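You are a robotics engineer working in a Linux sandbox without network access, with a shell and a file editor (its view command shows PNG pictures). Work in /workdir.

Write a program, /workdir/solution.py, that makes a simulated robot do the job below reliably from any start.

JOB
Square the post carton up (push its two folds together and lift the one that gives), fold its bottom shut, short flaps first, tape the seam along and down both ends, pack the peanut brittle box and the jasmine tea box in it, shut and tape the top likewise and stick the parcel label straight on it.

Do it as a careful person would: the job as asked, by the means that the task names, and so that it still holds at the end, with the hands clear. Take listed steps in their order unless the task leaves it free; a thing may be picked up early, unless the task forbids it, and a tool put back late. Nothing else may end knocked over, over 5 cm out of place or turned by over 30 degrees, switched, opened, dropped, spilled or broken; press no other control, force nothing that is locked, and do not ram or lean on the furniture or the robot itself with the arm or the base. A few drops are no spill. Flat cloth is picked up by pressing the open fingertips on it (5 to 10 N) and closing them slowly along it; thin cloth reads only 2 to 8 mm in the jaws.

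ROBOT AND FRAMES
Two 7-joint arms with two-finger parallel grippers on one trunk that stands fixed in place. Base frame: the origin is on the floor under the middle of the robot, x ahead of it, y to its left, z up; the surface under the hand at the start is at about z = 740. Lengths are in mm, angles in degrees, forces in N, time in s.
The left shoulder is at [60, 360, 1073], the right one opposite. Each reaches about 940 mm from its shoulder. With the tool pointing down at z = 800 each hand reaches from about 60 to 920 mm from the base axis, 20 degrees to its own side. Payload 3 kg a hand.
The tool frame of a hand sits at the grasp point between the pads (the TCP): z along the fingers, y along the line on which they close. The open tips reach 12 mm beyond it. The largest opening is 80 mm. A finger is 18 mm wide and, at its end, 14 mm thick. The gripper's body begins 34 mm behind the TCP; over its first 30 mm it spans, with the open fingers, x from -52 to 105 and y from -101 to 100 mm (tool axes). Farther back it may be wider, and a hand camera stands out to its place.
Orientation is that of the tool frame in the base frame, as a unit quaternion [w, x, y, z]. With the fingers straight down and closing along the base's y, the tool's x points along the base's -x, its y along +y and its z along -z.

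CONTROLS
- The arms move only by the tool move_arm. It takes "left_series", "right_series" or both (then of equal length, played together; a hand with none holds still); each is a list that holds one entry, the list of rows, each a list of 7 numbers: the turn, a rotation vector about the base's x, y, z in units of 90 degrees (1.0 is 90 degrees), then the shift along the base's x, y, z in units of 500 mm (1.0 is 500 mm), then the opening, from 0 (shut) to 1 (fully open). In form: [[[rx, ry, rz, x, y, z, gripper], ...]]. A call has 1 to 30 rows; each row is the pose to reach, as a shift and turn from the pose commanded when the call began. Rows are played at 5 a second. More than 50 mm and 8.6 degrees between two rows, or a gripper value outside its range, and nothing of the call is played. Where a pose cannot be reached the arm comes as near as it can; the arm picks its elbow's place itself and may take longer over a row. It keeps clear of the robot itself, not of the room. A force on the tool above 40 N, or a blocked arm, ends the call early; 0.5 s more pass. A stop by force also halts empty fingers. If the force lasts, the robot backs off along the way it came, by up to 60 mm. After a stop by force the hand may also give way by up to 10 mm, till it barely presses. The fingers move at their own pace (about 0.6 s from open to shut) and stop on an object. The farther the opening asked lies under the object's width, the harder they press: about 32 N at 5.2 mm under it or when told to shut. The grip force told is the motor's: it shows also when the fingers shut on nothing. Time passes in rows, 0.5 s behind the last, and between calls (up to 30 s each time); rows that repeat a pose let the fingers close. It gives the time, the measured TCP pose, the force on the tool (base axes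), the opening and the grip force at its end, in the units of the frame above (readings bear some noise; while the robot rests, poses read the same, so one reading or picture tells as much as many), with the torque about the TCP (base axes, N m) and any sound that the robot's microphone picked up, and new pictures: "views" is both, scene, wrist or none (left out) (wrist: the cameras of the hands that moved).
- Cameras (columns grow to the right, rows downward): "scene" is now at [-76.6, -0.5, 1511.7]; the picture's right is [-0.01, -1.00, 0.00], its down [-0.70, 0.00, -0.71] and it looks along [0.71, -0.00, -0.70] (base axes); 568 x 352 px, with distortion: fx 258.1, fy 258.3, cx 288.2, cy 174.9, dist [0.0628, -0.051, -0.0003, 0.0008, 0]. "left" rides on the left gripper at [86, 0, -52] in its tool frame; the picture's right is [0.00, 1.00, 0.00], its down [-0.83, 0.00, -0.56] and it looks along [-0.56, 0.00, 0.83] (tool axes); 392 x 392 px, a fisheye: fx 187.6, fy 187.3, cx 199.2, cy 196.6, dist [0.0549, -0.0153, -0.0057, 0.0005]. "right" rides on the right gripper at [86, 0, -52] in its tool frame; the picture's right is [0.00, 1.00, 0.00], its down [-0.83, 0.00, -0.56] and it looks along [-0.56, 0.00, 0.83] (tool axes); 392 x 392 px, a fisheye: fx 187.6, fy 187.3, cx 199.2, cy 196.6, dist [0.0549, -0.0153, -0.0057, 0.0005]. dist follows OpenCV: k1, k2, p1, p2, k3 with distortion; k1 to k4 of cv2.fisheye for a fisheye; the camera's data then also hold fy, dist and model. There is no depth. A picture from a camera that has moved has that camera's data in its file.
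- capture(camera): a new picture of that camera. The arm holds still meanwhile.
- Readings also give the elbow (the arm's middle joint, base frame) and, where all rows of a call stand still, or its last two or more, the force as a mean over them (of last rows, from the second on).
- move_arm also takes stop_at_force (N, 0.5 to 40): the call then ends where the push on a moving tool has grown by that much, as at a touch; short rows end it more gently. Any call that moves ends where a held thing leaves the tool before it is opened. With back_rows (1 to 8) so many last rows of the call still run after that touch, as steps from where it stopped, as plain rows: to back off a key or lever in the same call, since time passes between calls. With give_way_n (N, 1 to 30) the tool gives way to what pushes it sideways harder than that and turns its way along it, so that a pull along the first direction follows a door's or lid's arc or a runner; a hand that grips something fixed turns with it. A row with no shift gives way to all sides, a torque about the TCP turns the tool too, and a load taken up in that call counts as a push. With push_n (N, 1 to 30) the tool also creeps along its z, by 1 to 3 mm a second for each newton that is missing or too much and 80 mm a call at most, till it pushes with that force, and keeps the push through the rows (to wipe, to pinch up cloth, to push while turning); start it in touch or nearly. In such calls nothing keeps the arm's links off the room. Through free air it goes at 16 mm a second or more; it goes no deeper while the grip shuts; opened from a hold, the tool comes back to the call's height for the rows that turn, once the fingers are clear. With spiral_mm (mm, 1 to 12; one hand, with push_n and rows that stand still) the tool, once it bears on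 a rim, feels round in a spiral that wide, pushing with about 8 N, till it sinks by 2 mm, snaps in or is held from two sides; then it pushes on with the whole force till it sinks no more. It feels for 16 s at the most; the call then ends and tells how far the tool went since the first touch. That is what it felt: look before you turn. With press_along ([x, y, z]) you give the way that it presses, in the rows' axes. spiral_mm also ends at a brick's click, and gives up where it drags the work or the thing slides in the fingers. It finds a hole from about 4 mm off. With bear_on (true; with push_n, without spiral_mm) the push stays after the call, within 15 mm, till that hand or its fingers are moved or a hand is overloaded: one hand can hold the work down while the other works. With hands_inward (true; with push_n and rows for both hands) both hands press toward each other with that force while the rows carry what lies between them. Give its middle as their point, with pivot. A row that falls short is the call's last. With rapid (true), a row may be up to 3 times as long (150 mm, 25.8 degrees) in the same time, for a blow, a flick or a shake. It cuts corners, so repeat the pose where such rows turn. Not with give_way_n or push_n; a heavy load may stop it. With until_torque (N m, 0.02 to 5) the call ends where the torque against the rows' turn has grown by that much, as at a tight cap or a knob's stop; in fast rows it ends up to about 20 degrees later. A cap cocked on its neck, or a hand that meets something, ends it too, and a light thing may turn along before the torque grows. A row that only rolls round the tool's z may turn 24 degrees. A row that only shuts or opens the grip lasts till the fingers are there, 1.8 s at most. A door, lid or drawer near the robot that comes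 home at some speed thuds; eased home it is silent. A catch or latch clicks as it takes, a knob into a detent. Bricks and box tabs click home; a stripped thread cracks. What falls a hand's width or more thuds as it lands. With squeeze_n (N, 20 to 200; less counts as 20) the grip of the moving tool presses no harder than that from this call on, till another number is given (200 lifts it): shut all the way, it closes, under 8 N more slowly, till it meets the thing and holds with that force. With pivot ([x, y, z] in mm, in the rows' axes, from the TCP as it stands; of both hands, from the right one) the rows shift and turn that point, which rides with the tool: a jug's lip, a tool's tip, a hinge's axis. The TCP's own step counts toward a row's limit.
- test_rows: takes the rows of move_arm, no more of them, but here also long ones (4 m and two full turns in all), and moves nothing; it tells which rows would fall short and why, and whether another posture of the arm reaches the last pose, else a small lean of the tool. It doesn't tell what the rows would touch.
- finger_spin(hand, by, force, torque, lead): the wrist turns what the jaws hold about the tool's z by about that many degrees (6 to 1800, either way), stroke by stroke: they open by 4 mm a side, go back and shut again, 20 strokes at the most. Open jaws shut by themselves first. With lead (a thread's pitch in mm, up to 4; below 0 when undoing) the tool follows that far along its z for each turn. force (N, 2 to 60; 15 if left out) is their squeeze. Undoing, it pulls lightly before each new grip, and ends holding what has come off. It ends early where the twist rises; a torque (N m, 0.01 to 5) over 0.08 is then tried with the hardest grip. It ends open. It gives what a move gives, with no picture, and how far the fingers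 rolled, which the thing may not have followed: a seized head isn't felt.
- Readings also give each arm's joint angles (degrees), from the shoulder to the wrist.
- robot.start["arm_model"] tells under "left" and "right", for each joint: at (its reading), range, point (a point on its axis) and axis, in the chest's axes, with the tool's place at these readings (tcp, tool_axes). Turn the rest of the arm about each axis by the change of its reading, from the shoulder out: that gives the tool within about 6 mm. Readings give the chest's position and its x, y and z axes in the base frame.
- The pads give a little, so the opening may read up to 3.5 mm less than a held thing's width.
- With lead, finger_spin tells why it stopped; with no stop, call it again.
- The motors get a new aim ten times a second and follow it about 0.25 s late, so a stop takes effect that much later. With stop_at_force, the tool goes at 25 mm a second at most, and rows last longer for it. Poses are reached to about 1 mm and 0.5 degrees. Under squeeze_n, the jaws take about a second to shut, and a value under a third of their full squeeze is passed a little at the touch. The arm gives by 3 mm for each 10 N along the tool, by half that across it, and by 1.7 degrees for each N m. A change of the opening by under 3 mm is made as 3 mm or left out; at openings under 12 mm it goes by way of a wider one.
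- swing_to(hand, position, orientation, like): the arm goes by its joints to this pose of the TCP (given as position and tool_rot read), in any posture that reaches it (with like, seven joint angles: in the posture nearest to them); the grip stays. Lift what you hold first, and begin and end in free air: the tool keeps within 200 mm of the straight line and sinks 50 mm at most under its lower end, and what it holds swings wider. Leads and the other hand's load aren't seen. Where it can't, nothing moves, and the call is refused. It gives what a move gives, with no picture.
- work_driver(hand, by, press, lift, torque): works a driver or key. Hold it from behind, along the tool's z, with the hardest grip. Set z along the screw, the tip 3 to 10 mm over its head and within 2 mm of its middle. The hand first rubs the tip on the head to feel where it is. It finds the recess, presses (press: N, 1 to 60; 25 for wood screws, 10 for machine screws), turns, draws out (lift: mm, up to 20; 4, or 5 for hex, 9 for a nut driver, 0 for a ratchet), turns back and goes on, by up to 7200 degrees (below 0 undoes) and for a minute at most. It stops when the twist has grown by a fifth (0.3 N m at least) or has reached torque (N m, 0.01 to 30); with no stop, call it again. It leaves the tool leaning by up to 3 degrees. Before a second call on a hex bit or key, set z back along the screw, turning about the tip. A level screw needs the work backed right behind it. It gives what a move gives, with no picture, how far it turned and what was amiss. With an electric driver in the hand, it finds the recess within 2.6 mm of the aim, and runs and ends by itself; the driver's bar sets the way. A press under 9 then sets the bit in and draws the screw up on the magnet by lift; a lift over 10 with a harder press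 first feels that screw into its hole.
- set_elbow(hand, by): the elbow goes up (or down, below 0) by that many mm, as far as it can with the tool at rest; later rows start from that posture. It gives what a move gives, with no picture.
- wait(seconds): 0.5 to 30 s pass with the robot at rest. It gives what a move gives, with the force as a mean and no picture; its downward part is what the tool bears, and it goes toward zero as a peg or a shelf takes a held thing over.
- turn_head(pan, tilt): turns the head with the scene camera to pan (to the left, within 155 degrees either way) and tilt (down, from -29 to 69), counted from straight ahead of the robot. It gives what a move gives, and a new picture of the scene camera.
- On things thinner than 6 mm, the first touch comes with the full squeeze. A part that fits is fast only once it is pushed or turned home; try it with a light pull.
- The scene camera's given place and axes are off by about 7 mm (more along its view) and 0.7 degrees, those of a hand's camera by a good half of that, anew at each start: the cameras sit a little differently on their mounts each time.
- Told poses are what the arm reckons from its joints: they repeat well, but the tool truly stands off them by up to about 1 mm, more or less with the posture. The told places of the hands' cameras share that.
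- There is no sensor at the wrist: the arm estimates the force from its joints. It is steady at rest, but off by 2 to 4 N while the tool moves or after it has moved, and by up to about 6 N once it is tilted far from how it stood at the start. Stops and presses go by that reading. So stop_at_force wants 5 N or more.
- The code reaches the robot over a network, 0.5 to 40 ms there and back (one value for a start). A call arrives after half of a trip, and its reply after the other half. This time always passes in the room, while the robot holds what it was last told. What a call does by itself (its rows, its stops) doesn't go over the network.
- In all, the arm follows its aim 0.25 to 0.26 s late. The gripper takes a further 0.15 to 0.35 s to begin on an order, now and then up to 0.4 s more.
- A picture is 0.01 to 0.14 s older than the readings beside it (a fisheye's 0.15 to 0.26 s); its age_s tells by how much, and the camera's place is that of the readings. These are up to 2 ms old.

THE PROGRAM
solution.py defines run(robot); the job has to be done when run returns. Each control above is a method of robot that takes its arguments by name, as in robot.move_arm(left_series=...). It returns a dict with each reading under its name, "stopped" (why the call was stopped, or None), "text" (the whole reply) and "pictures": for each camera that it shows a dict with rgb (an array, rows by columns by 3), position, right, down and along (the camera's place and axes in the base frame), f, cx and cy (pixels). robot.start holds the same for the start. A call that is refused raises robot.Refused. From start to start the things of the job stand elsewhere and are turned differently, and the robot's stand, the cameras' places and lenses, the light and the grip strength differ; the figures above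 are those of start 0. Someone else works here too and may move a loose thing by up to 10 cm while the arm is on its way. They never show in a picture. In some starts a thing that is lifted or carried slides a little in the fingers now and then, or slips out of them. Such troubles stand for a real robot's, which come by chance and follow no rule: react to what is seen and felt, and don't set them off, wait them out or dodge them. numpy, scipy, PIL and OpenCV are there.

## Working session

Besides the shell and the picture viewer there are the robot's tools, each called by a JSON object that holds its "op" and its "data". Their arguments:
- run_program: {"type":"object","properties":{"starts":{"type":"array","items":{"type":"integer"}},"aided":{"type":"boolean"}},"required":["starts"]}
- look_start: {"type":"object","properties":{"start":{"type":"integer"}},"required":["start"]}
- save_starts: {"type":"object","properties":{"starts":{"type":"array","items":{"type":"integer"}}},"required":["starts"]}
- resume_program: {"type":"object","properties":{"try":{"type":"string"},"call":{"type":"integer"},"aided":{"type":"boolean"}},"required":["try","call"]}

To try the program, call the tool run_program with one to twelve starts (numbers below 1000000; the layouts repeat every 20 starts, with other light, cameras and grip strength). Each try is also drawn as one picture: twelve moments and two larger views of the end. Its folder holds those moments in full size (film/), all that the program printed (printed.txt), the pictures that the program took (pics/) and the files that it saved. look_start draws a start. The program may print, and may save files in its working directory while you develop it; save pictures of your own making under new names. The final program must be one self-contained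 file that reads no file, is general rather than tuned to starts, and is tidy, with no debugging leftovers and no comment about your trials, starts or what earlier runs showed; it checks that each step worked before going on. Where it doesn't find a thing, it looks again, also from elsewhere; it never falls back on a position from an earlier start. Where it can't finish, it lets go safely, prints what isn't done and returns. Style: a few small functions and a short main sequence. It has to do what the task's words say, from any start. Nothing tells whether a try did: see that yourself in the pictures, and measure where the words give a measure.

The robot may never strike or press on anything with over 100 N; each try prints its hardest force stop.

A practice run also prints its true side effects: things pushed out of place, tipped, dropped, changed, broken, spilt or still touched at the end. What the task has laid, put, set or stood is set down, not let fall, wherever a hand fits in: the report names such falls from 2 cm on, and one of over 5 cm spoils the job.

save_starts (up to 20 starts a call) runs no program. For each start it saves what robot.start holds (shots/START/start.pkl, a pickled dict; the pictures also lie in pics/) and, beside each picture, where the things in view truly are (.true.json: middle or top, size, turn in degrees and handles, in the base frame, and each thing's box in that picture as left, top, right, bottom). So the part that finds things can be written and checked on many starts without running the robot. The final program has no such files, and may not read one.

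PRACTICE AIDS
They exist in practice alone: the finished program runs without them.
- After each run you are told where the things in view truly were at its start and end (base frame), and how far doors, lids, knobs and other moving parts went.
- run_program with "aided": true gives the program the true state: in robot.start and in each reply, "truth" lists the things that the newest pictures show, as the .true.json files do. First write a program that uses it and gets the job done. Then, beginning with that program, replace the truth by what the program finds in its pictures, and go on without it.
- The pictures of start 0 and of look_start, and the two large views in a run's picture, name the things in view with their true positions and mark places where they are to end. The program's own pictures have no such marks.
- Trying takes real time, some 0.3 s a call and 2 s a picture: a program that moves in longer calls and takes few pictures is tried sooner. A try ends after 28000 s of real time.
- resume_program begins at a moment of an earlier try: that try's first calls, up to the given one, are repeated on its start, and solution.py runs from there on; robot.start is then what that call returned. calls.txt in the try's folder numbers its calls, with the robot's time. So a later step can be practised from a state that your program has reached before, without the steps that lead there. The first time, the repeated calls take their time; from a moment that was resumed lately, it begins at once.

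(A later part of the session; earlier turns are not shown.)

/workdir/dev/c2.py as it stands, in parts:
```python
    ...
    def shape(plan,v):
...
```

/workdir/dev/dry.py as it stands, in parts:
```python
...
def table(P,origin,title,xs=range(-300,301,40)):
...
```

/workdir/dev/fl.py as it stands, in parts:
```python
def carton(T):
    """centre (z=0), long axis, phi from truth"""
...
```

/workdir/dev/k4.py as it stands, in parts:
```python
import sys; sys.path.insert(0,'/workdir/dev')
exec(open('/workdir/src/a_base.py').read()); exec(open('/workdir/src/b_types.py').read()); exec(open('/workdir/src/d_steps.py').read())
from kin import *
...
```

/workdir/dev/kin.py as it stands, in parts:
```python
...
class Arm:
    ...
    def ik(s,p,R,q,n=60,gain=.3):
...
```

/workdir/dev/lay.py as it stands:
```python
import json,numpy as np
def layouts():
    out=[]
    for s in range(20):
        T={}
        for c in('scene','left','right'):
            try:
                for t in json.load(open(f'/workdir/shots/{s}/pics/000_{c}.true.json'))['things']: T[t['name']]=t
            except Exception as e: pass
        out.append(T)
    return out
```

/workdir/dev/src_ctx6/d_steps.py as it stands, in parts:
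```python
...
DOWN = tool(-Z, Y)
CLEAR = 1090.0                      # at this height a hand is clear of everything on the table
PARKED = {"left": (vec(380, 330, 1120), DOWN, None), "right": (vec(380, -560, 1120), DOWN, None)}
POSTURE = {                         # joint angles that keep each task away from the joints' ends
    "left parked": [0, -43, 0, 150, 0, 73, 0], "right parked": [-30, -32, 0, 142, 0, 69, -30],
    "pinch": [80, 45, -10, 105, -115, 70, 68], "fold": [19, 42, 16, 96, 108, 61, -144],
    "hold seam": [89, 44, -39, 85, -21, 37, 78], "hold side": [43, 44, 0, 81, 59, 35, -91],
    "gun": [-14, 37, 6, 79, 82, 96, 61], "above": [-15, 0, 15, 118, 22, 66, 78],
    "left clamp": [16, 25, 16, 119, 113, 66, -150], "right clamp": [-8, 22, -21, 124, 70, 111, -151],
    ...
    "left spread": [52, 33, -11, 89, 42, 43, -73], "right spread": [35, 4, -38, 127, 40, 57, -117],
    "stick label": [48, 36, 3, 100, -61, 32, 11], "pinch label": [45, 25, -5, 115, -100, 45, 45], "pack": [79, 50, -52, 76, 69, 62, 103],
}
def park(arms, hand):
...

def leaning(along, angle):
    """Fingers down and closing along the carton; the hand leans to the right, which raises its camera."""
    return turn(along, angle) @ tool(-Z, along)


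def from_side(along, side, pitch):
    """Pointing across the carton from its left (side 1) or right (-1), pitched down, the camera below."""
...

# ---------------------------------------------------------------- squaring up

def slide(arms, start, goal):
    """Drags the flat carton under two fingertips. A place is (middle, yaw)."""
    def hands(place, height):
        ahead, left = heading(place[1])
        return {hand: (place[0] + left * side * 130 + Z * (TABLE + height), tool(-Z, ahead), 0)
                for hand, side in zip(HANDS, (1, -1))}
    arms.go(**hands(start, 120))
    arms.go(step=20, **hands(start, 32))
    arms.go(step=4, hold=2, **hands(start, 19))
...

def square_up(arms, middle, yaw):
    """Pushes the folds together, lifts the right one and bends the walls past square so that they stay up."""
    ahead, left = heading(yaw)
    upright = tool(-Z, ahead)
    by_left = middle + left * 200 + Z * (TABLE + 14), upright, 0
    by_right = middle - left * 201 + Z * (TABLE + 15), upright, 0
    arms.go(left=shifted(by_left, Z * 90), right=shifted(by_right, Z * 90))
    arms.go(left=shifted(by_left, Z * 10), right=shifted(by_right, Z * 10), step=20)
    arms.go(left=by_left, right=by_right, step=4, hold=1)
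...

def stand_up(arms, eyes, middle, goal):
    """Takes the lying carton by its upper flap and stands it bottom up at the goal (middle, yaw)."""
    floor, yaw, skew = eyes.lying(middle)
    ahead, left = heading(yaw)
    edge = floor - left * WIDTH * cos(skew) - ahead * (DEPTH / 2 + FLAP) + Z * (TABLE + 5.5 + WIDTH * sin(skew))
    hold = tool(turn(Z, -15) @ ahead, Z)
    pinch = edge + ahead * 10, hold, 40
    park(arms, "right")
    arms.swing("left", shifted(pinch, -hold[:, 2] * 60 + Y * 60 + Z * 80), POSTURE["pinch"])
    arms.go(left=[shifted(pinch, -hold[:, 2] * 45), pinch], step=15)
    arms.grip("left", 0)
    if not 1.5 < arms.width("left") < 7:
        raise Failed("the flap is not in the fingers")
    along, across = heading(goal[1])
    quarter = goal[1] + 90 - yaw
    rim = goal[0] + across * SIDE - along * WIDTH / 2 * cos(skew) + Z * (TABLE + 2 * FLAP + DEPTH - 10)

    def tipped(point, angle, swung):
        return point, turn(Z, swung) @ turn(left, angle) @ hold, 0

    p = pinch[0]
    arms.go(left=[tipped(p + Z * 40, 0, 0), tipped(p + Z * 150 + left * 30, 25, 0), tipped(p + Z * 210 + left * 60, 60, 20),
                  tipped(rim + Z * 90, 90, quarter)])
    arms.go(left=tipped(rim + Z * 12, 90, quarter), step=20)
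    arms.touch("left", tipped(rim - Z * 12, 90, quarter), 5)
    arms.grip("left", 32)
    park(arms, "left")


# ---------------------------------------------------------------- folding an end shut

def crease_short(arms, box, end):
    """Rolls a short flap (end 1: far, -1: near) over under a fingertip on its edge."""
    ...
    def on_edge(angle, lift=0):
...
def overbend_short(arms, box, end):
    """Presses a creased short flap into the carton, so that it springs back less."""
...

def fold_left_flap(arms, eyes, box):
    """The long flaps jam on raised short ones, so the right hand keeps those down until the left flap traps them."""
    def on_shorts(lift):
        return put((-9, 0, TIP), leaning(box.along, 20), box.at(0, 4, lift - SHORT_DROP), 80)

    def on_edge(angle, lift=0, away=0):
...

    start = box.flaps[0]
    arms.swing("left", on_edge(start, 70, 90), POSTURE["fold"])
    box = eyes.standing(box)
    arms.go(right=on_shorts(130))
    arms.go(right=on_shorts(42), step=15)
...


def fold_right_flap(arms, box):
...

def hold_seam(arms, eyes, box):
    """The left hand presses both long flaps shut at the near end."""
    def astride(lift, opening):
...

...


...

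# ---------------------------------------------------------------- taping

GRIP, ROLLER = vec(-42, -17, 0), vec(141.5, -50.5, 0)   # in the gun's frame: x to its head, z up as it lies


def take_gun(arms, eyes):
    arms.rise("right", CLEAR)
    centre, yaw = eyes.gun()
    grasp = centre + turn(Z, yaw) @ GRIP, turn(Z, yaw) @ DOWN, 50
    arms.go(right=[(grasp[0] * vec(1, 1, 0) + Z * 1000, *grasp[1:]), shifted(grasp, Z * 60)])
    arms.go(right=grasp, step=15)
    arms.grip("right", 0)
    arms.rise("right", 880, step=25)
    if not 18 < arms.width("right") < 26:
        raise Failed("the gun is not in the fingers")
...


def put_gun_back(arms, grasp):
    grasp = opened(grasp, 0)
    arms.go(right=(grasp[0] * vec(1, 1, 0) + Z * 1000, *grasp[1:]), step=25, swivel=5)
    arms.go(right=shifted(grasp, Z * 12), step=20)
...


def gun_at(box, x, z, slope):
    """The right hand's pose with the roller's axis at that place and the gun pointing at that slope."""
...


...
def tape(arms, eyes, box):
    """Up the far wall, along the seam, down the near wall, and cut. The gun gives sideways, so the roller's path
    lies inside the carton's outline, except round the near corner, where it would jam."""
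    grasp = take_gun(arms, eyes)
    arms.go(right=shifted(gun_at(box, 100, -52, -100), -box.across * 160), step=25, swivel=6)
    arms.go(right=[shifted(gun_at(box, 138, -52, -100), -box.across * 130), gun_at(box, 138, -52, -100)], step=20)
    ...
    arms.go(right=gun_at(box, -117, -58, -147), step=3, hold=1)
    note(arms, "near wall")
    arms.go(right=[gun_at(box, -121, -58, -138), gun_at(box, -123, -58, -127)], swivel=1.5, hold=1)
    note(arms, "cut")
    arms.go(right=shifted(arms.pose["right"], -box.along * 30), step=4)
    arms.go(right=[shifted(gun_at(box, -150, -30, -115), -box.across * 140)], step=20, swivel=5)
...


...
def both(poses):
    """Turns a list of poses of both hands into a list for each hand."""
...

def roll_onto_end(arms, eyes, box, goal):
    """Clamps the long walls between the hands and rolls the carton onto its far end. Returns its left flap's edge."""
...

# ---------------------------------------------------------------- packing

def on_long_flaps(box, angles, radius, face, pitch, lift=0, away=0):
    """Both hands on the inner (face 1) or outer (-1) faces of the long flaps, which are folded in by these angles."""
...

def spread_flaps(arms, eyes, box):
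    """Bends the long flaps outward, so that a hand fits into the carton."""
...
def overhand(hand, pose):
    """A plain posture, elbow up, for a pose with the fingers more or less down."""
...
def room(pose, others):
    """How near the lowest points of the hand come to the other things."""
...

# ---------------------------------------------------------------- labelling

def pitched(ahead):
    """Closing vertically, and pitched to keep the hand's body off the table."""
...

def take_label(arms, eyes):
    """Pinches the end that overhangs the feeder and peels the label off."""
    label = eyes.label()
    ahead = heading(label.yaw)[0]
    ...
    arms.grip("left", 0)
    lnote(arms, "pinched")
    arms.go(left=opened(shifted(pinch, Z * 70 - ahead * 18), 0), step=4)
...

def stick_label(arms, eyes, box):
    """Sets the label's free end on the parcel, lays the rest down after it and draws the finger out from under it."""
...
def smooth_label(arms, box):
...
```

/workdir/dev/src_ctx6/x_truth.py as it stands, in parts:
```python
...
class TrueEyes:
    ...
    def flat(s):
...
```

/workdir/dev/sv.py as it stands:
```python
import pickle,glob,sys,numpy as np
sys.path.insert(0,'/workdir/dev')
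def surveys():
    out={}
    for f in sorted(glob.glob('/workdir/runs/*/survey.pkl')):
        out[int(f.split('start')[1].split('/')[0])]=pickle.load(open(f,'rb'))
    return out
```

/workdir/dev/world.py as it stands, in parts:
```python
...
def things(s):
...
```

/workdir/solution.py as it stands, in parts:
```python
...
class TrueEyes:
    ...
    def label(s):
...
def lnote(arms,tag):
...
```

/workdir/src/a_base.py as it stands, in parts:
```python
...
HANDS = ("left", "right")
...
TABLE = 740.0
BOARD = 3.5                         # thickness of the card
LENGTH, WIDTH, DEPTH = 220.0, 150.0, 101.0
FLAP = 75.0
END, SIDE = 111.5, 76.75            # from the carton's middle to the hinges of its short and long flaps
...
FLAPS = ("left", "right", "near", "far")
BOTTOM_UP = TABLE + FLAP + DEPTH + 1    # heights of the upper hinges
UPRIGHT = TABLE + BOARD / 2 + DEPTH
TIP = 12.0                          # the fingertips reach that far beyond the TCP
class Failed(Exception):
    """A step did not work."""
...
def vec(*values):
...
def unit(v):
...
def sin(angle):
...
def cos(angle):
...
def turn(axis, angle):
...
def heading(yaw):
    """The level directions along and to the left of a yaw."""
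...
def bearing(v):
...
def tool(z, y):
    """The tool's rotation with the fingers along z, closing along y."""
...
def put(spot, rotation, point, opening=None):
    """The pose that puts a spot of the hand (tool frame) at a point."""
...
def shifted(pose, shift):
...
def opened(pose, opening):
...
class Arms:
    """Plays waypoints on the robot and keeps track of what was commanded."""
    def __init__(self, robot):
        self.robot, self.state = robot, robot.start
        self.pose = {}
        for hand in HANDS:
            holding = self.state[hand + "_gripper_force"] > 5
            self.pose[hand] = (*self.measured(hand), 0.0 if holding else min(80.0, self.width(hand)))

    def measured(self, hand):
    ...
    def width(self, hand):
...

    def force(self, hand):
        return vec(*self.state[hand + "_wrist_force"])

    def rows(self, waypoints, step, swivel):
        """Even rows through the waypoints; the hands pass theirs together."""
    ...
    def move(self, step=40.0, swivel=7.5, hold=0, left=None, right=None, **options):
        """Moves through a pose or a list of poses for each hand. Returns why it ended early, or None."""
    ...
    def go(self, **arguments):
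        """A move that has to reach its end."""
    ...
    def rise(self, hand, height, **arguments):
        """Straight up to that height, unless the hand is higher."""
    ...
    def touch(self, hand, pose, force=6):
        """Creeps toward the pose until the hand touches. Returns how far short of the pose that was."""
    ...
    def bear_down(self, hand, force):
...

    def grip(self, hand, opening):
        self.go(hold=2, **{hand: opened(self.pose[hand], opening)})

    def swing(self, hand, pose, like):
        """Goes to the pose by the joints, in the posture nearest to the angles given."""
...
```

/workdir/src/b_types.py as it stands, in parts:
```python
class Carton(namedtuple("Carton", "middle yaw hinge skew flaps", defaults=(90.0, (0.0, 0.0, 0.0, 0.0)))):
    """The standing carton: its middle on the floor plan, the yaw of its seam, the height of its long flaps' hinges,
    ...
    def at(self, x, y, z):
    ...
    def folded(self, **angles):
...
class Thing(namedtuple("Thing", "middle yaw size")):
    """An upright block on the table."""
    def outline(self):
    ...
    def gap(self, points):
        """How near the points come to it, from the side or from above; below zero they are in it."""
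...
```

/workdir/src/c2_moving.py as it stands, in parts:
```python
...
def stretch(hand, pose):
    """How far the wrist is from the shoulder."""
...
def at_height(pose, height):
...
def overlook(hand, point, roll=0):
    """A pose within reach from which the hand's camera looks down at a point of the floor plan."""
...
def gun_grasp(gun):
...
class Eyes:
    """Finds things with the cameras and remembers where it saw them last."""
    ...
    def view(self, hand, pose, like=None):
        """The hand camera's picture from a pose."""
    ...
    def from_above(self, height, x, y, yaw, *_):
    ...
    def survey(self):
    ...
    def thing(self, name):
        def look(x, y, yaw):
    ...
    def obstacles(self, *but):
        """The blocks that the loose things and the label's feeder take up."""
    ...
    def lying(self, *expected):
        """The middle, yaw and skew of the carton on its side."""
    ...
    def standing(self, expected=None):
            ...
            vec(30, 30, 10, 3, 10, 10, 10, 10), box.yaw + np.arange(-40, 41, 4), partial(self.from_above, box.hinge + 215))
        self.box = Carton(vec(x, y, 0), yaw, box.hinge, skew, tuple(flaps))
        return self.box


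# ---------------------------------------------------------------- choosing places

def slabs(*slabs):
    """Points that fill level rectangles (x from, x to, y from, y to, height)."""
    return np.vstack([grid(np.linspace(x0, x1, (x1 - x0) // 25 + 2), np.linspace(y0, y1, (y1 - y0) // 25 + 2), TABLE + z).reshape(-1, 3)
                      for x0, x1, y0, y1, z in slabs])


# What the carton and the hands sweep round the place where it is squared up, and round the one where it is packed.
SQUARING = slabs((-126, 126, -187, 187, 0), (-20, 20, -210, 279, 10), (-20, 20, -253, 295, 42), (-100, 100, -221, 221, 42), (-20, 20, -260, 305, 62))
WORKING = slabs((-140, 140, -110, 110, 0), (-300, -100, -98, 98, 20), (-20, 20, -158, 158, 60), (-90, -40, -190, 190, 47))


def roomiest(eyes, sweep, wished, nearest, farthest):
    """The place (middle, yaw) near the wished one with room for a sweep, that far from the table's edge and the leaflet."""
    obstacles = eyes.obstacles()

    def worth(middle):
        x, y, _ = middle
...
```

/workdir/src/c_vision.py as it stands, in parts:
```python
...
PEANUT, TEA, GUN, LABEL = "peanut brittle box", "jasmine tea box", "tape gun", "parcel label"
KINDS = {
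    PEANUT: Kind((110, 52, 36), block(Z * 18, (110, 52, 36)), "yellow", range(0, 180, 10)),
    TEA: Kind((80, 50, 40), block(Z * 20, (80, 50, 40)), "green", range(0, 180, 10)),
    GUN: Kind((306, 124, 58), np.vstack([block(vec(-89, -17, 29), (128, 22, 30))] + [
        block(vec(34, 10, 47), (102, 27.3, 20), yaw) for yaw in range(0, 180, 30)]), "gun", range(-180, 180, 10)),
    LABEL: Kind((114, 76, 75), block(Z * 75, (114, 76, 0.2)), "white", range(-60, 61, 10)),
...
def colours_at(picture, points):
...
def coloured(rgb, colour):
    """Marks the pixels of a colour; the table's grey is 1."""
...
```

```bash
cd /workdir/src; python3 - <<'E'
s=open('a_base.py').read()
s=s.replace('''        self.robot, self.state = robot, robot.start
        self.pose = {}
        for hand in HANDS:
            holding = self.state[hand + "_gripper_force"] > 5
            self.pose[hand] = (*self.measured(hand), 0.0 if holding else min(80.0, self.width(hand)))
''','''        self.robot, self.state = robot, robot.start
        self.pose = {hand: (*self.measured(hand), min(80.0, self.width(hand))) for hand in HANDS}
        self.taken = {}             # for a hand that holds something, the pose at which it took it
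''')
s=s.replace('''    def force(self, hand):
        return vec(*self.state[hand + "_wrist_force"])

''','')
s=s.replace('''    def grip(self, hand, opening):
        self.go(hold=2, **{hand: opened(self.pose[hand], opening)})
''','''    def grip(self, hand, opening, squeeze=200):
        self.taken.pop(hand, None)
        self.go(hold=3, squeeze_n=squeeze, **{hand: opened(self.pose[hand], opening)})

    def take(self, hand, name, thinnest, thickest, squeeze=200):
        grasp = self.pose[hand]
        self.grip(hand, 0, squeeze)
        if not thinnest < self.width(hand) < thickest:
            self.grip(hand, grasp[2])
            raise Failed("the %s is not between the fingers" % name)
        self.taken[hand] = grasp
''')
open('a_base.py','w').write(s)

s=open('c2_moving.py').read()
s=s.replace('''def leaning(along, angle):''','''def put_back(arms, hand, grasp):
    """Sets what the hand holds down at a grasp, and lets go."""
    held = opened(grasp, 0)
    arms.rise(hand, 1000, step=25)
    arms.go(step=25, swivel=5, **{hand: at_height(held, max(1000, held[0][2] + 40))})
    arms.go(step=20, **{hand: shifted(held, Z * 20)})
    arms.move(step=3, stop_at_force=6, **{hand: shifted(held, -Z * 5)})
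    arms.grip(hand, grasp[2])


def back_off(arms):
    """Leaves the hands empty and out of the way."""
    arms.state = arms.robot.wait(seconds=1)
    for hand in "right", "left":
        if hand in arms.taken and arms.width(hand) > 1.5:
            put_back(arms, hand, arms.taken[hand])
        arms.taken.pop(hand, None)
        if arms.pose[hand][0][2] < CLEAR:
            arms.move(step=10, **{hand: shifted(arms.pose[hand], -arms.pose[hand][1][:, 2] * 40)})
        park(arms, hand)


def leaning(along, angle):''')
s=s.replace('''        self.box = Carton(vec(x, y, 0), yaw, box.hinge, skew, tuple(flaps))
        return self.box
''','''        self.box = Carton(vec(x, y, 0), yaw, box.hinge, skew, tuple(flaps))
        return self.box

    def on_carton(self, name, height):
        """Where a thing lies in or on the carton, in the carton's frame (x, y, yaw), or None. Looks from aside, for the glare."""
        kind, box = KINDS[name], self.box
        blocks = kind.blocks + np.outer((1, 0, 0, 0), Z * height)
        picture = self.from_above(box.hinge + 215, *box.at(-90, 0, 0)[:2], box.yaw)
        (x, y, yaw), share = locate(picture, partial(placed, blocks), kind.colour, vec(*box.middle[:2], 0), vec(30, 30, 15), 90, kind.yaws)
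        x, y, _ = (vec(x, y, 0) - box.middle) @ turn(Z, box.yaw)
        return (x, y, yaw - box.yaw) if share > 0.55 and abs(x) < LENGTH / 2 and abs(y) < WIDTH / 2 else None

    def taped(self):
        """Whether tape runs along the seam and down the near end. It can only have come off the roll if it stuck on the far end."""
        box = self.standing(self.box.folded(left=90, right=90))
        seam = np.array([[box.at(end * x, y, 2) for x in range(70, 106, 3) for y in (-8, 0, 8)] for end in (-1, 1)])
        on_seam = coloured(colours_at(self.picture("right"), seam), "tape").mean(axis=1).min()
        tail = np.array([[box.at(-END - 2, y, -z) for z in range(10, 31, 2) for y in (-8, 0, 8)]])
        on_end = coloured(colours_at(self.view("right", overlook("right", box.at(-150, 0, 0) * vec(1, 1, 0)), None), tail), "tape").mean()
        note("taped", on_seam, on_end)
        return on_seam > 0.6 and on_end > 0.6
''')
open('c2_moving.py','w').write(s)

s=open('d_steps.py').read()
def cut(a,b): return s[s.index(a):s.index(b)]
s=s[s.index("# ---------------------------------------------------------------- squaring up"):]

# squaring up
s=s.replace('''        return {hand: (place[0] + left * side * 130 + Z * (TABLE + height), tool(-Z, ahead), 0)
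                for hand, side in zip(HANDS, (1, -1))}
    arms.go(**hands(start, 120))
''','''        return {hand: (place[0] + left * aside + Z * (TABLE + height), tool(-Z, ahead), 0) for hand, aside in zip(HANDS, (150, -130))}

    arms.go(**hands(start, 200))
''')
s=s.replace('''def square_up(arms, middle, yaw):''','''def raise_walls(arms, middle, yaw):''')
s=s.replace(cut("def stand_up(","# ---------------------------------------------------------------- folding an end shut"),'''def square_up(arms, eyes):
    place = roomiest(eyes, SQUARING, (vec(610, -290, 0), 0), 70, 136)
    for _ in range(4):
        middle, yaw, skew = eyes.lying()
        if skew > 65:
            return
        if np.linalg.norm(middle - place[0]) > 12 or abs(yaw - place[1]) > 3:
            slide(arms, (middle, yaw), place)
            eyes.flat = vec(*place[0][:2], place[1], skew)
        else:
            raise_walls(arms, middle, yaw)
            eyes.flat = vec(*middle[:2], yaw, 86)
        park(arms, "left")
    raise Failed("the carton's walls do not stand")


def pinch_flap(arms, pinch, hover, like):
    arms.swing("left", shifted(pinch, hover), like)
    arms.go(left=[shifted(pinch, -pinch[1][:, 2] * 45), pinch], step=15)
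    arms.take("left", "flap", 1.5, 7)


def set_carton_down(arms, pose):
    arms.go(left=shifted(pose, Z * 12), step=20)
    arms.touch("left", shifted(pose, -Z * 12), 5)
    arms.grip("left", 32)
    park(arms, "left")


def stand_up(arms, eyes, goal):
    """Takes the lying carton by its upper flap and stands it bottom up at the goal (middle, yaw)."""
    middle, yaw, skew = eyes.lying()
    ahead, left = heading(yaw)
    edge = middle - left * WIDTH / 2 * cos(skew) - ahead * (DEPTH / 2 + FLAP) + Z * (TABLE + 5.5 + WIDTH * sin(skew))
    hold = tool(turn(Z, -15) @ ahead, Z)
    point = edge + ahead * 10
    park(arms, "right")
    pinch_flap(arms, (point, hold, 40), -hold[:, 2] * 60 + Y * 60 + Z * 80, POSTURE["pinch"])
    along, across = heading(goal[1])
    quarter = goal[1] + 90 - yaw
    rim = goal[0] + across * SIDE - along * WIDTH / 2 * cos(skew) + Z * (TABLE + 2 * FLAP + DEPTH - 10)

    def tipped(point, angle, swung):
        return point, turn(Z, swung) @ turn(left, angle) @ hold, 0

    arms.go(left=[tipped(point + Z * 40, 0, 0), tipped(point + Z * 150 + left * 30, 25, 0),
                  tipped(point + Z * 210 + left * 60, 60, 20), tipped(rim + Z * 90, 90, quarter)])
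    set_carton_down(arms, tipped(rim, 90, quarter))
    eyes.standing(Carton(*goal, BOTTOM_UP, 85))


def recentre(arms, eyes, goal):
    """Folding shifts the carton; this carries it back by its upright left flap."""
    def by_flap(box, opening):
        return box.at(0, SIDE, FLAP - 10), tool(box.along * sin(15) - Z * cos(15), box.across), opening

    box = eyes.box
    if np.linalg.norm(box.middle - goal[0]) < 15 and abs(box.yaw - goal[1]) < 4:
        return box
    park(arms, "right")
    pinch_flap(arms, by_flap(box, 50), Z * 70, POSTURE["rim"])
    placed_box = box._replace(middle=goal[0], yaw=goal[1])
    arms.go(left=shifted(by_flap(box, 0), Z * 12), step=6)
    set_carton_down(arms, by_flap(placed_box, 0))
    return eyes.standing(placed_box.folded(left=0))


''')

# folding
s=s.replace('''    start = box.flaps[0]
    arms.swing("left", on_edge(start, 70, 90), POSTURE["fold"])
    box = eyes.standing(box)
''','''    start = box.flaps[0]
    arms.swing("left", on_edge(start, 70, 90), POSTURE["fold"])
''').replace("def fold_left_flap(arms, eyes, box):","def fold_left_flap(arms, box):")
s=s.replace(cut("def hold_seam(","# ---------------------------------------------------------------- taping"),'''def hold_seam(arms, box):
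    """The left hand presses both long flaps shut at the near end."""
    def astride(lift, opening):
        return put((9, 0, TIP), tool(box.along * sin(50) - Z * cos(50), box.across), box.at(-85, 0, 1.75 + lift), opening)

    arms.swing("left", shifted(astride(130, 76), -box.along * 60), POSTURE["hold seam"])
    arms.go(left=astride(80, 76))
    arms.go(left=astride(55, 76), step=15)
    arms.go(left=[astride(*a) for a in ((40, 70), (30, 56), (20, 46), (10, 40), (2, 40), (-5, 40))], step=4, hold=2)
    arms.bear_down("left", 22)
    if arms.pose["left"][0][2] > astride(5, 40)[0][2]:
        raise Failed("the flaps do not lie flat")


def shut(arms, eyes, goal):
    """Folds the flaps that still stand, the short ones first, and leaves the left hand holding them down."""
    def stands(flap):
        return eyes.box.flaps[FLAPS.index(flap)] < 22

    def check(flap, **angles):
        eyes.standing(eyes.box.folded(**angles))
        if stands(flap):
            raise Failed("the %s flap still stands" % flap)

    eyes.standing()
    if stands("left"):
        for flap, end in ("near", -1), ("far", 1):
            if stands(flap):
                crease_short(arms, eyes.box, end)
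                check(flap, **{flap: 47})
        for flap, end in ("near", -1), ("far", 1):
            overbend_short(arms, eyes.box, end)
            check(flap, **{flap: 66})
        fold_left_flap(arms, recentre(arms, eyes, goal))
        check("left", left=44, near=85, far=85)
    if stands("right"):
        fold_right_flap(arms, eyes.box)
        check("right", left=40, right=45)
    hold_seam(arms, eyes.box)
    return eyes.standing(eyes.box.folded(left=90, right=90, near=90, far=90))


''')

# taping
s=s.replace(cut("GRIP, ROLLER = ","def gun_at("),'''def take_gun(arms, eyes):
    grasp = gun_grasp(eyes.thing(GUN))
    arms.go(right=shifted(grasp, Z * 50))
    arms.go(right=grasp, step=5, stop_at_force=12)
    arms.take("right", GUN, 18, 26)
    arms.rise("right", 900, step=25)


''')
s=s.replace('''    grasp = take_gun(arms, eyes)
''','''    take_gun(arms, eyes)
    note("gun")
''').replace('''    note(arms, "near wall")
''','').replace('''    note(arms, "cut")
''','')
s=s.replace('''    put_gun_back(arms, grasp)
    arms.go(left=shifted(arms.pose["left"], Z * 60 + box.across * 40), step=20)
''','''    note("gun")
    put_back(arms, "right", arms.taken["right"])
    arms.go(left=shifted(arms.pose["left"], Z * 60 + box.across * 40), step=20)
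    park(arms, "left")


def seal(arms, eyes, goal):
    tape(arms, eyes, shut(arms, eyes, goal))
    if not eyes.taped():
        raise Failed("the tape has not taken")
''')

# turning over
s=s.replace(cut("def roll_onto_end(","# ---------------------------------------------------------------- packing"),'''def roll_onto_end(arms, eyes, goal):
    """Clamps the long walls between the hands and rolls the carton onto its far end."""
    def hands(point, yaw, roll=0, gap=-7.0):
        along, across = heading(yaw)
        return {hand: put((0, 0, TIP), turn(across, roll) @ from_side(along, side, 0),
                          point + across * side * (WIDTH / 2 + BOARD + gap), 44) for hand, side in zip(HANDS, (1, -1))}

    def rolled(roll):
        point = (start + (end - start) * roll / 90) * vec(1, 1, 0) + Z * (TABLE + 183.5 * sin(roll) + 152 * cos(roll) + 18)
        return hands(point, box.yaw + (goal[1] - box.yaw) * roll / 90, roll)

    box, along = eyes.standing(), heading(goal[1])[0]
    start, end = box.at(-70, 0, -25), goal[0] + along * 57 + Z * (TABLE + 183.5)
    for hand, pose in hands(start + Z * 150, box.yaw, gap=50).items():
        arms.swing(hand, pose, POSTURE[hand + " clamp"])
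    arms.go(step=25, **hands(start, box.yaw, gap=14))
    arms.go(step=3, hold=1, **hands(start, box.yaw))
    arms.go(step=12, swivel=4, **both([rolled(a) for a in range(0, 91, 10)]))
    arms.go(step=3, hold=1, **hands(end, goal[1], 90))
    arms.go(step=4, **hands(end, goal[1], 90, 14))
    arms.go(**both([hands(end + Z * 20, goal[1], 90, 40), hands(end + Z * 170, goal[1], 90, 70)]))
    park(arms, *HANDS)


def tip_upright(arms, eyes, goal):
    """Takes the carton from its end by the left flap and stands it on its bottom."""
    def tipped(angle, clear):
        level = (point + (rim - point) * angle / 90) * vec(1, 1, 0)
        rotation = turn(Z, (goal[1] - yaw) * angle / 90) @ turn(across, angle) @ hold
        return level + Z * (TABLE + 168 * sin(angle) + 113.5 * cos(angle) + clear), rotation, 0

    middle, yaw, flap = eyes.on_end(goal[0] + heading(goal[1])[0] * 31, goal[1])
    along, across = heading(yaw)
    hold = tool(along, -across)
    point = middle - along * (DEPTH / 2 + FLAP - 10) + across * (SIDE - 65 * sin(flap)) + Z * (TABLE + 113.5)
    rim = goal[0] + heading(goal[1])[1] * SIDE
    park(arms, "right")
    pinch_flap(arms, (point, hold, 40), Z * 120 - along * 50, POSTURE["pinch side"])
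    arms.go(left=[tipped(a, 30) for a in range(0, 91, 15)], step=25, swivel=6)
    set_carton_down(arms, tipped(90, 0))
    eyes.standing(Carton(*goal, UPRIGHT))


''')

# packing
s=s.replace(cut("def spread_flaps(","# ---------------------------------------------------------------- labelling"),'''def spread_flaps(arms, eyes):
    """Bends the long flaps outward, so that a hand fits into the carton."""
    box = eyes.standing()
    start = vec(*box.flaps[:2])
    for hand, pose in on_long_flaps(box, (-30, -30), 58, 1, 62, lift=150).items():
        arms.swing(hand, pose, POSTURE[hand + " spread"])
    arms.go(step=20, **both([on_long_flaps(box, start, 58, 1, 62, lift, 8) for lift in (60, 0)]))
    arms.go(step=6, hold=4, **both([on_long_flaps(box, start + (-64 - start) * t, 58, 1, 62) for t in np.linspace(0, 1, 12)]))
    arms.go(step=10, **both([on_long_flaps(box, (a, a), 58, 1, 62) for a in (-55, -45, -35, -25)]))
    arms.go(**on_long_flaps(box, (-25, -25), 58, 1, 62, 120))
    park(arms, "left")
    if max(eyes.standing(box.folded(left=-30, right=-30)).flaps[:2]) > -18:
        raise Failed("the flaps do not stay spread")


def raise_flaps(arms, eyes):
    """Pushes the spread flaps back upright."""
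    box = eyes.standing()
    start = vec(*box.flaps[:2])
    for hand, pose in on_long_flaps(box, start, 62, -1, 35, 130, 40).items():
        arms.swing(hand, pose, POSTURE[hand + " clamp"])
    arms.go(step=20, **on_long_flaps(box, start, 62, -1, 35, 0, 20))
    arms.go(step=6, hold=4, **both([on_long_flaps(box, start + (3.5 - start) * t, 62, -1, 35) for t in np.linspace(0, 1, 8)]))
    arms.go(**both([on_long_flaps(box, (0, 0), 62, -1, 35, 0, 40), on_long_flaps(box, (0, 0), 62, -1, 35, 160, 80)]))
    park(arms, *HANDS)
    if min(eyes.standing(box.folded(left=-9, right=-9)).flaps[:2]) < -20:
        raise Failed("the flaps do not stay up")


def grasp_for(goods, others):
    """A box's best grasp and the room round it. The hand leans, so that its camera will clear the carton's rim."""
    grasps = []
    for yaw in goods.yaw, goods.yaw + 180:
        lengthwise, closing = heading(yaw)
        grasp = goods.middle - lengthwise * 14 + Z * (TABLE + goods.size[2] - 3), leaning(closing, 28), goods.size[1] + 20
        grasps.append((grasp, min(room(grasp, others), 760 - stretch("left", grasp), 30) - stretch("left", grasp) / 1000))
    return max(grasps, key=lambda grasp: grasp[1])


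def way_out(goods, others, front):
    """The shortest free shift that gives the hand room round a box."""
    for distance in range(20, 220, 10):
        shifts = [heading(angle)[0] * distance for angle in range(0, 360, 15)]
        shifts = [shift for shift in shifts if (goods.outline() + shift)[:, 0].min() > front + 10 and all(
            other.gap(goods.outline() + shift * t) > min(10, other.gap(goods.outline()))
            for other in others for t in np.linspace(0.1, 1, 10))]
        rooms = [grasp_for(goods._replace(middle=goods.middle + shift), others)[1] for shift in shifts]
        if shifts and max(rooms) > 18:
            return shifts[np.argmax(rooms)]
    raise Failed("there is no room for the hand round a box")


def drag(arms, goods, shift, others):
    """Drags a hemmed-in box aside under the fingertips, which keeps the hand above its neighbours."""
    top = goods.middle + Z * (TABLE + goods.size[2] + TIP)
    press = max(((top, turn(Z, yaw) @ DOWN, 14) for yaw in range(-180, 180, 15)),
                key=lambda pose: min(20, *(room(shifted(pose, shift * t), others) for t in (0, 0.5, 1))) - abs(bearing(pose[1][:, 1]) - 45) / 100)
    note("drag", shift, bearing(press[1][:, 1]), room(press, others))
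    arms.swing("left", at_height(press, 1000), overhand("left", press))
    arms.go(left=shifted(press, Z * 10), step=20)
    arms.touch("left", shifted(press, -Z * 10), 8)
    arms.go(left=shifted(arms.pose["left"], shift), step=5, push_n=10)
    arms.rise("left", 1000)


def pack(arms, eyes, name, floor):
    """Sets a box into the carton, that high above the table."""
    box = eyes.standing()
    if eyes.on_carton(name, floor) is None:
        park(arms, "right")
        others = eyes.obstacles(name) + [Thing(box.middle, box.yaw, (228, 234, 176))]
        for _ in range(3):
            goods = eyes.thing(name)
            grasp, free = grasp_for(goods, others)
            if free > 5:
                break
            shift = way_out(goods, others, np.polyval(eyes.front, goods.middle[1]))
            drag(arms, goods, shift, others)
            eyes.things[name] = goods._replace(middle=goods.middle + shift)
        else:
            raise Failed("there is no room for the hand round the " + name)
        arms.swing("left", at_height(grasp, 990), overhand("left", grasp))
        arms.go(left=shifted(grasp, Z * 35), step=25)
        arms.go(left=grasp, step=5, stop_at_force=10)
        arms.take("left", name, goods.size[1] - 8, goods.size[1] + 2, squeeze=20)
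        note("goods", name)
        arms.rise("left", 1010, step=25)
        place = box.middle - box.across * 14 + Z * (TABLE + floor + goods.size[2] - 3), leaning(-box.along, 28), 0
        arms.swing("left", shifted(at_height(place, 1010), box.across * 190), POSTURE["pack"])
        arms.go(left=at_height(place, 975), step=25)
        note("goods", name)
        if arms.touch("left", shifted(place, -Z * 12), 6) > 24:
            raise Failed("the %s catches on something" % name)
        arms.grip("left", goods.size[1] + 14)
        arms.rise("left", 980, step=20)
        park(arms, "left")
        if eyes.on_carton(name, floor) is None:
            raise Failed("the %s does not lie in the carton" % name)
    del eyes.things[name]


''')

# labelling
s=s.replace(cut("def pitched(ahead):","def take_label("),'')
s=s.replace("label = eyes.label()","label = eyes.thing(LABEL)").replace("lnote(arms, ","note(").replace("def stick_label(arms, eyes, box):","def stick_label(arms, box):")
s+='''

def label_parcel(arms, eyes):
    box = eyes.standing()
    park(arms, "right")
    take_label(arms, eyes)
    stick_label(arms, box)
    smooth_label(arms, box)
    park(arms, "left")
    eyes.standing()
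    place = eyes.on_carton(LABEL, box.hinge + BOARD / 2 - TABLE - KINDS[LABEL].size[2])
    note("label", place)
    if place is None or abs(place[2]) > 8:
        raise Failed("the label is not straight on the parcel")


'''
open('d_steps.py','w').write(s)
s=open('c2_moving.py').read()
s=s.replace('''    "pack": [79, 50, -52, 76, 69, 62, 103],''','''    "pack": [79, 30, -52, 96, 69, 62, 103], "rim": [50, 33, -5, 75, -10, 60, 55],''')
open('c2_moving.py','w').write(s)
E
cat > e_main.py <<'E'
# ---------------------------------------------------------------- the job

def persist(arms, step, tries=3):
    """Each step begins with a look at how things stand, so one that fails can be tried again."""
    for remaining in reversed(range(tries)):
        try:
            return step()
        except (Failed, arms.robot.Refused) as trouble:
            print("Backing off:", trouble)
            back_off(arms)
            if not remaining:
                raise


def job(arms, eyes):
    """The steps, in their order."""
    yield "look round", lambda: (eyes.calibrate(), eyes.survey())
    yield "square the carton up", partial(square_up, arms, eyes)
    work = roomiest(eyes, WORKING, (vec(595, -245, 0), 7), 100, 182)
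    note("work", work)
    yield "stand it bottom up", partial(stand_up, arms, eyes, work)
    yield "shut and tape the bottom", partial(seal, arms, eyes, work)
    yield "roll it onto its end", partial(roll_onto_end, arms, eyes, work)
    yield "stand it upright", partial(tip_upright, arms, eyes, work)
    yield "spread its flaps", partial(spread_flaps, arms, eyes)
    yield "pack the " + PEANUT, partial(pack, arms, eyes, PEANUT, BOARD)
    yield "pack the " + TEA, partial(pack, arms, eyes, TEA, BOARD + KINDS[PEANUT].size[2])
    yield "raise its flaps", partial(raise_flaps, arms, eyes)
    yield "shut and tape the top", partial(seal, arms, eyes, work)
    yield "stick the label on", partial(label_parcel, arms, eyes)


def run(robot):
    arms = Arms(robot)
    for name, step in job(arms, Eyes(arms)):
        try:
            persist(arms, step)
        except (Failed, robot.Refused) as trouble:
            print("Not done: could not %s (%s), nor what comes after it." % (name, trouble))
            return
    park(arms, *HANDS)
E
cat > x_dev.py <<'E'


# ================================================================ development harness
import pickle, base64, traceback, time
np.set_printoptions(precision=1, suppress=True, linewidth=200)
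NC=[0]; TRUTH={}; G={}; _print=print
def log(*a): _print('#%d'%NC[0],*a,file=open('log.txt','a'))
def print(*a): log(*a); _print('#%d'%NC[0],*[str(x)[:170] for x in a])
class Spy:
    def __init__(s,r):
        s.r=r; s.start=r.start; s.Refused=r.Refused
        for t in r.start.get('truth') or []: TRUTH[t['name']]=t
    def __getattr__(s,n):
        def f(**k):
            NC[0]+=1; r=getattr(s.r,n)(**k)
            for t in r.get('truth') or []: TRUTH[t['name']]=dict(t,call=NC[0])
            if 'left_joint angles' in r:
                I=lambda k:[int(x) for x in r[k]]
                open('joints.txt','a').write('%d %s L %s %s F%s w%.1f R %s %s F%s w%.1f %s %s\n'%(NC[0],n,I('left_joint angles'),I('left_position'),I('left_wrist_force'),r['left_grip_width'],I('right_joint angles'),I('right_position'),I('right_wrist_force'),r['right_grip_width'],(r.get('stopped') or '')[:60],[v for k,v in r.items() if 'sound' in k] or ''))
            return r
        return f
def fresh(): return {n:t for n,t in TRUTH.items() if t.get('call',0)>=NC[0]}
def note(tag,*a):
    arms=G['arms']
    if tag in('gun','goods'):
        h='right' if tag=='gun' else 'left'; arms.picture(h); g=fresh().get('red tape gun' if tag=='gun' else a[0]); p,R=arms.measured(h)
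        log(tag,g and ((vec(*g['centre'])-p)@R,g.get('tilt')),arms.width(h))
    elif not a:
        arms.picture('left'); g=fresh().get(LABEL,{}); log(tag,arms.pose['left'][0],[g.get(k) for k in('centre','yaw','tilt','foot_top_z','size')],arms.state['left_wrist_force'],arms.width('left'))
    else: log(tag,*a)
_locate,_calibrate,_persist=locate,calibrate,persist
def locate(picture,shape,colour,guess,*a):
    v,q=_locate(picture,shape,colour,guess,*a); T=fresh(); t=''
    n={'yellow':PEANUT,'green':TEA,'gun':'red tape gun','white':LABEL}.get(colour)
    if n in T: t=vec(*T[n]['centre'][:2],T[n]['yaw'])
    if not n:
        t=[T[k].get('top',T[k].get('centre'))[:2]+[T[k].get('yaw')] for k in('post carton inside','post carton') if k in T][:1]
        t+=[round(x['now']) for k,x in sorted(T.items()) if k.endswith(('bottom' if len(v)==8 and shape.args[0]>900 else 'top')+' flap') and len(v)>4]
    log('  see',colour,picture['model'][:4],v,'%.2f'%q,t); return v,q
def calibrate(*a):
    r=_calibrate(*a); log('  cal',r[0],r[1],'%.2f'%r[2]); return r
def run(robot):
    arms=G['arms']=Arms(Spy(robot)); eyes=Eyes(arms); first=0
    if RESUME:
        first,state,pose,NC[0]=pickle.loads(base64.b64decode(RESUME)); eyes.__dict__.update(state); arms.pose=pose
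        for k in 'things','box':
            v=getattr(eyes,k); setattr(eyes,k,{n:Thing(*t) for n,t in v.items()} if k=='things' else v and Carton(*v))
    for k,(name,step) in enumerate(job(arms,eyes)):
        if k<first: continue
        if k>LAST: break
        st={n:v for n,v in eyes.__dict__.items() if n!='arms'}; st['things']={n:tuple(t) for n,t in st['things'].items()}; st['box']=st['box'] and tuple(st['box'])
        open('state%d.txt'%k,'w').write(base64.b64encode(pickle.dumps((k,st,arms.pose,NC[0]))).decode()); log('STEP',k,name)
        try: _persist(arms,step,TRIES)
        except Exception as e:
            print('NOT DONE',name,repr(e)); log(traceback.format_exc()); return
    park(arms,*HANDS); print('DONE')
E
cat > mk.sh <<'E'
# usage: mk.sh [run_dir step [last [tries]]]   dev build;  mk.sh final
cd /workdir/src
if [ "$1" = final ]; then cat a_base.py b_types.py c_vision.py c2_moving.py d_steps.py e_main.py | grep -v '^ *note(' > ../solution.py
else
cat a_base.py b_types.py c_vision.py c2_moving.py d_steps.py e_main.py x_dev.py > ../solution.py
if [ -n "$1" ] && [ "$1" != - ]; then echo "RESUME='$(cat ../runs/$1/state$2.txt)'" >> ../solution.py; grep "STEP $2 " ../runs/$1/log.txt; else echo "RESUME=None" >> ../solution.py; fi
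echo "LAST=${3:-99}; TRIES=${4:-2}" >> ../solution.py
[ -f extra.py ] && cat extra.py >> ../solution.py
fi
python3 -m py_compile ../solution.py
E
for f in a_base b_types c_vision c2_moving d_steps e_main; do tail -c 3 $f.py | xxd | cut -c1-30; done; sh mk.sh; python3 -m pyflakes ../solution.py 2>&1 | head; head -5 ../runs/059_start39/calls.txt | cut -c1-150; sed -n 30,33p ../runs/059_start39/calls.txt | cut -c1-100
```

```text
python3.13: No module named pyflakes
1 1.1 s move_arm
2 3.0 s swing_to
3 3.7 s move_arm
4 5.4 s swing_to
5 5.4 s capture
30 77.0 s swing_to
31 78.1 s move_arm
32 78.1 s capture
33 78.1 s capturebash: xxd: command not found
bash: xxd: command not found
bash: xxd: command not found
bash: xxd: command not found
bash: xxd: command not found
bash: xxd: command not found
```

```bash
cd /workdir/dev; cat > dry2.py <<'E'
import sys; sys.path.insert(0,'/workdir/dev')
for f in('a_base','b_types','c_vision','c2_moving','d_steps','e_main'): exec(open('/workdir/src/%s.py'%f).read())
np.set_printoptions(precision=0,suppress=True,linewidth=200)
import kin
from lay import layouts
from sv import surveys
L=layouts()
for s,(o,T) in surveys().items(): L[s]={**L[s],**T}
KA=kin.arms(); NOTES=[]
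def note(tag,*a):
    if tag in('drag','work'): NOTES.append((tag,*a))
def hand_points(op):
    g=np.linspace
    P=[(x,y,-d) for x in(-20,20) for y in g(-100,100,11) for d in (34,100)]+[(x,y,-d) for x in(-52,) for y in(-16,16) for d in(40,80)]
    P+=[(x,y,-d) for x,d in((60,42),(95,42),(105,65)) for y in(-14,14)]+[(44*cos(a),44*sin(a),-d) for a in range(0,360,45) for d in g(105,230,4)]
    P+=[(x,s*(op/2+y),z) for x in(-9,9) for s in(-1,1) for y,z in((0,12),(14,12),(32,-20))]
    return np.array(P,float)
class Dry(Arms):
    def __init__(s):
        s.pose={h:(*PARKED[h][:2],80.) for h in HANDS}; s.taken={}; s.q={h:KA[h].ik(*PARKED[h][:2],POSTURE[h+' parked'])[0] for h in HANDS}; s.bad={}; s.eyes=None
    def rec(s,h,pose,e):
        f=sys._getframe(2)
        while f.f_code.co_name in('move','go','rise','touch','grip','take','view','from_above','rec','swing','bear_down','put_back','set_carton_down','pinch_flap'): f=f.f_back
        n=f.f_code.co_name+h[0].upper(); q=s.q[h]; lim=KA[h].lim; m=np.minimum(q-lim[:,0],lim[:,1]-q)
        if e>3: s.bad[n+' err']=max(s.bad.get(n+' err',0),round(e))
        elif m.min()<4: s.bad[n+' J%d'%(m.argmin()+1)]=min(s.bad.get(n+' J%d'%(m.argmin()+1),9),round(m.min()))
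        if pose[0][2]<1080:
            P=pose[0]+hand_points(pose[2])@pose[1].T; skip=[GUN] if h=='right' and('gun' in n or 'tape' in n) else [s.eyes.last] if h=='left' and n[:4] in('pack','drag','take') else []
            g=min([o.gap(P) for o in s.eyes.obstacles(*skip)]+[((np.polyval(s.eyes.leaflet,P[:,1])+(P[:,2]-TABLE)*.36-P[:,0])[(P[:,2]<1005)&(abs(P[:,1]-s.eyes.by)<200)]).min(initial=99)])
            if g<4: s.bad[n+' gap']=min(s.bad.get(n+' gap',9),round(g))
    def move(s,step=40,swivel=7.5,hold=0,left=None,right=None,**o):
        w={h:p if isinstance(p,list) else [p] for h,p in zip(HANDS,(left,right)) if p is not None}
        for h,r in s.rows(w,45,10).items():
            last=s.pose[h]
            for k,p in enumerate(r):
                if k==len(r)-1 or np.linalg.norm(p[0]-last[0])+np.linalg.norm(p[1]-last[1])*200>20:
                    s.q[h],e=KA[h].ik(p[0],p[1],s.q[h],n=14); s.rec(h,p,e); last=p
            s.pose[h]=r[-1]
    def touch(s,h,pose,force=6):
        s.move(**{h:shifted(pose,-unit(pose[0]-s.pose[h][0])*12)}); return 12.
    def swing(s,h,pose,like):
        s.pose[h]=(pose[0],pose[1],s.pose[h][2] if pose[2] is None else pose[2]); s.q[h],e=KA[h].ik(pose[0],pose[1],like,n=40); s.rec(h,s.pose[h],e)
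    def take(s,h,*a,**k): s.taken[h]=s.pose[h]; s.pose[h]=opened(s.pose[h],0)
class Fake(Eyes):
    def __init__(s,arms,n):
        super().__init__(arms); arms.eyes=s; T=L[n]; s.last=None
        th=lambda name,k,dy=0,d=None: Thing(vec(*T.get(name,d)['centre'][:2],0),T.get(name,d)['yaw']+dy,KINDS[k].size)
        s.things={PEANUT:th(PEANUT,PEANUT),TEA:th(TEA,TEA),LABEL:th(LABEL,LABEL,90),GUN:th('red tape gun',GUN,0,dict(centre=[680,-620],yaw=10))}
        g=T.get('post carton',dict(centre=[640,-195],yaw=-90)); s.flat=vec(*(vec(*g['centre'][:2],0)-heading(g['yaw']+90)[1]*75)[:2],g['yaw']+90,2)
        b=T.get('leaflet',dict(centre=[991,-250],yaw=-90)); k=-np.tan(np.radians(b['yaw']+90)); s.leaflet=vec(k,b['centre'][0]-96-k*b['centre'][1]); s.by=b['centre'][1]
        s.front=vec(0,{0:441,1:342,9:294,17:446}.get(n,b['centre'][0]-96-450)); s.seen=set()
    def picture(s,c): pass
    def calibrate(s):
        for h in HANDS:
            for roll in -70,0,70: s.view(h,overlook(h,vec(*s.flat[:2],0),roll))
            park(s.arms,h)
    def survey(s): pass
    def find(s,name,shape,colour,guess,spread,yaws,look): s.last=name; look(*guess); return guess
    def taped(s):
        box=s.standing(); s.view('right',overlook('right',box.at(-150,0,0)*vec(1,1,0))); return True
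    def on_carton(s,name,h):
        s.from_above(s.box.hinge+215,*s.box.at(-90,0,0)[:2],s.box.yaw); r=(0,0,0) if name in s.seen or name==LABEL else None; s.seen.add(name); return r
if __name__=='__main__':
  for n in map(int,sys.argv[1:]):
    a=Dry(); e=Fake(a,n); NOTES.clear()
    try:
        for name,step in job(a,e):
            step()
            if name.startswith('square'): F=e.flat
    except Failed as x: print('FAILED',name,x)
    print(n,F[:2],*[(t[1][0][:2] if t[0]=='work' else (t[1][:2],round(t[2]),round(t[3]))) for t in NOTES],a.bad,flush=True)
E
(python3 dry2.py 0 1 2 3 4 5 6 7 8 9 > /tmp/a.txt 2>&1 &  python3 dry2.py 10 11 12 13 14 15 16 17 18 19 > /tmp/b.txt 2>&1; wait); cat /tmp/a.txt /tmp/b.txt | sed "s/array//g; s/'//g" | cut -c1-330
```

```text
0 [ 579. -254.] [ 586. -254.] (([-20., -35.]), 90, 12) (([-16.,  58.]), 15, 16) {parkL J7: 0}
1 [ 490. -343.] [ 542. -276.] {packL J7: 4, parkL J7: 0, parkL err: 6, overbend_shortR J7: 0, tapeR gap: -51}
2 [ 534. -321.] [ 631. -232.] {parkL J7: 0}
3 [ 512. -277.] [ 586. -254.] {parkL J7: 0}
4 [ 490. -210.] [ 564. -232.] {raise_wallsR gap: 0, parkL J7: 4, overbend_shortR err: 9}
5 [ 579. -277.] [ 586. -254.] {parkL J7: 0}
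FAILED pack the peanut brittle box there is no room for the hand round a box
6 [ 557. -299.] [ 586. -254.] {tapeR err: 20}
7 [ 534. -210.] [ 586. -254.] {parkL J7: 0}
8 [ 579. -277.] [ 586. -254.] {parkL J7: 0}
9 [ 490. -210.] [ 497. -165.] {slideR J7: 3, slideR gap: 1, raise_wallsR gap: -23, hold_sideL err: 9, tapeR J4: 0, tapeR err: 82}
10 [ 490. -299.] [ 586. -254.] (([-28., -28.]), 45, 21) {parkL J7: 0}
11 [ 512. -321.] [ 586. -254.] {parkL J7: 0}
12 [ 534. -277.] [ 586. -254.] {parkL J7: 0}
13 [ 490. -299.] [ 542. -276.] (([ 0., 30.]), -30, 10) {slideL err: 367, parkL err: 579, raise_wallsL gap: -13, packL J7: 4, parkL J7: 0, overbend_shortR J7: 0}
14 [ 512. -321.] [ 608. -254.] {packL J7: 4, parkL J7: 0, parkL err: 8}
15 [ 557. -299.] [ 586. -276.] {raise_wallsL gap: -25, packL J7: 2, parkL J7: 0, parkL err: 15}
16 [ 557. -299.] [ 586. -254.] {parkL J7: 0}
FAILED pack the peanut brittle box there is no room for the hand round a box
17 [ 557. -299.] [ 586. -254.] {raise_wallsL gap: -26, tapeR err: 14}
18 [ 579. -210.] [ 586. -232.] (([ 10., -39.]), 75, 24) (([  28., -106.]), 105, 16) {raise_wallsR gap: -3, parkL J7: 3}
19 [ 534. -299.] [ 586. -254.] (([-80.,   0.]), 90, 12) {parkL J7: 0}
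```

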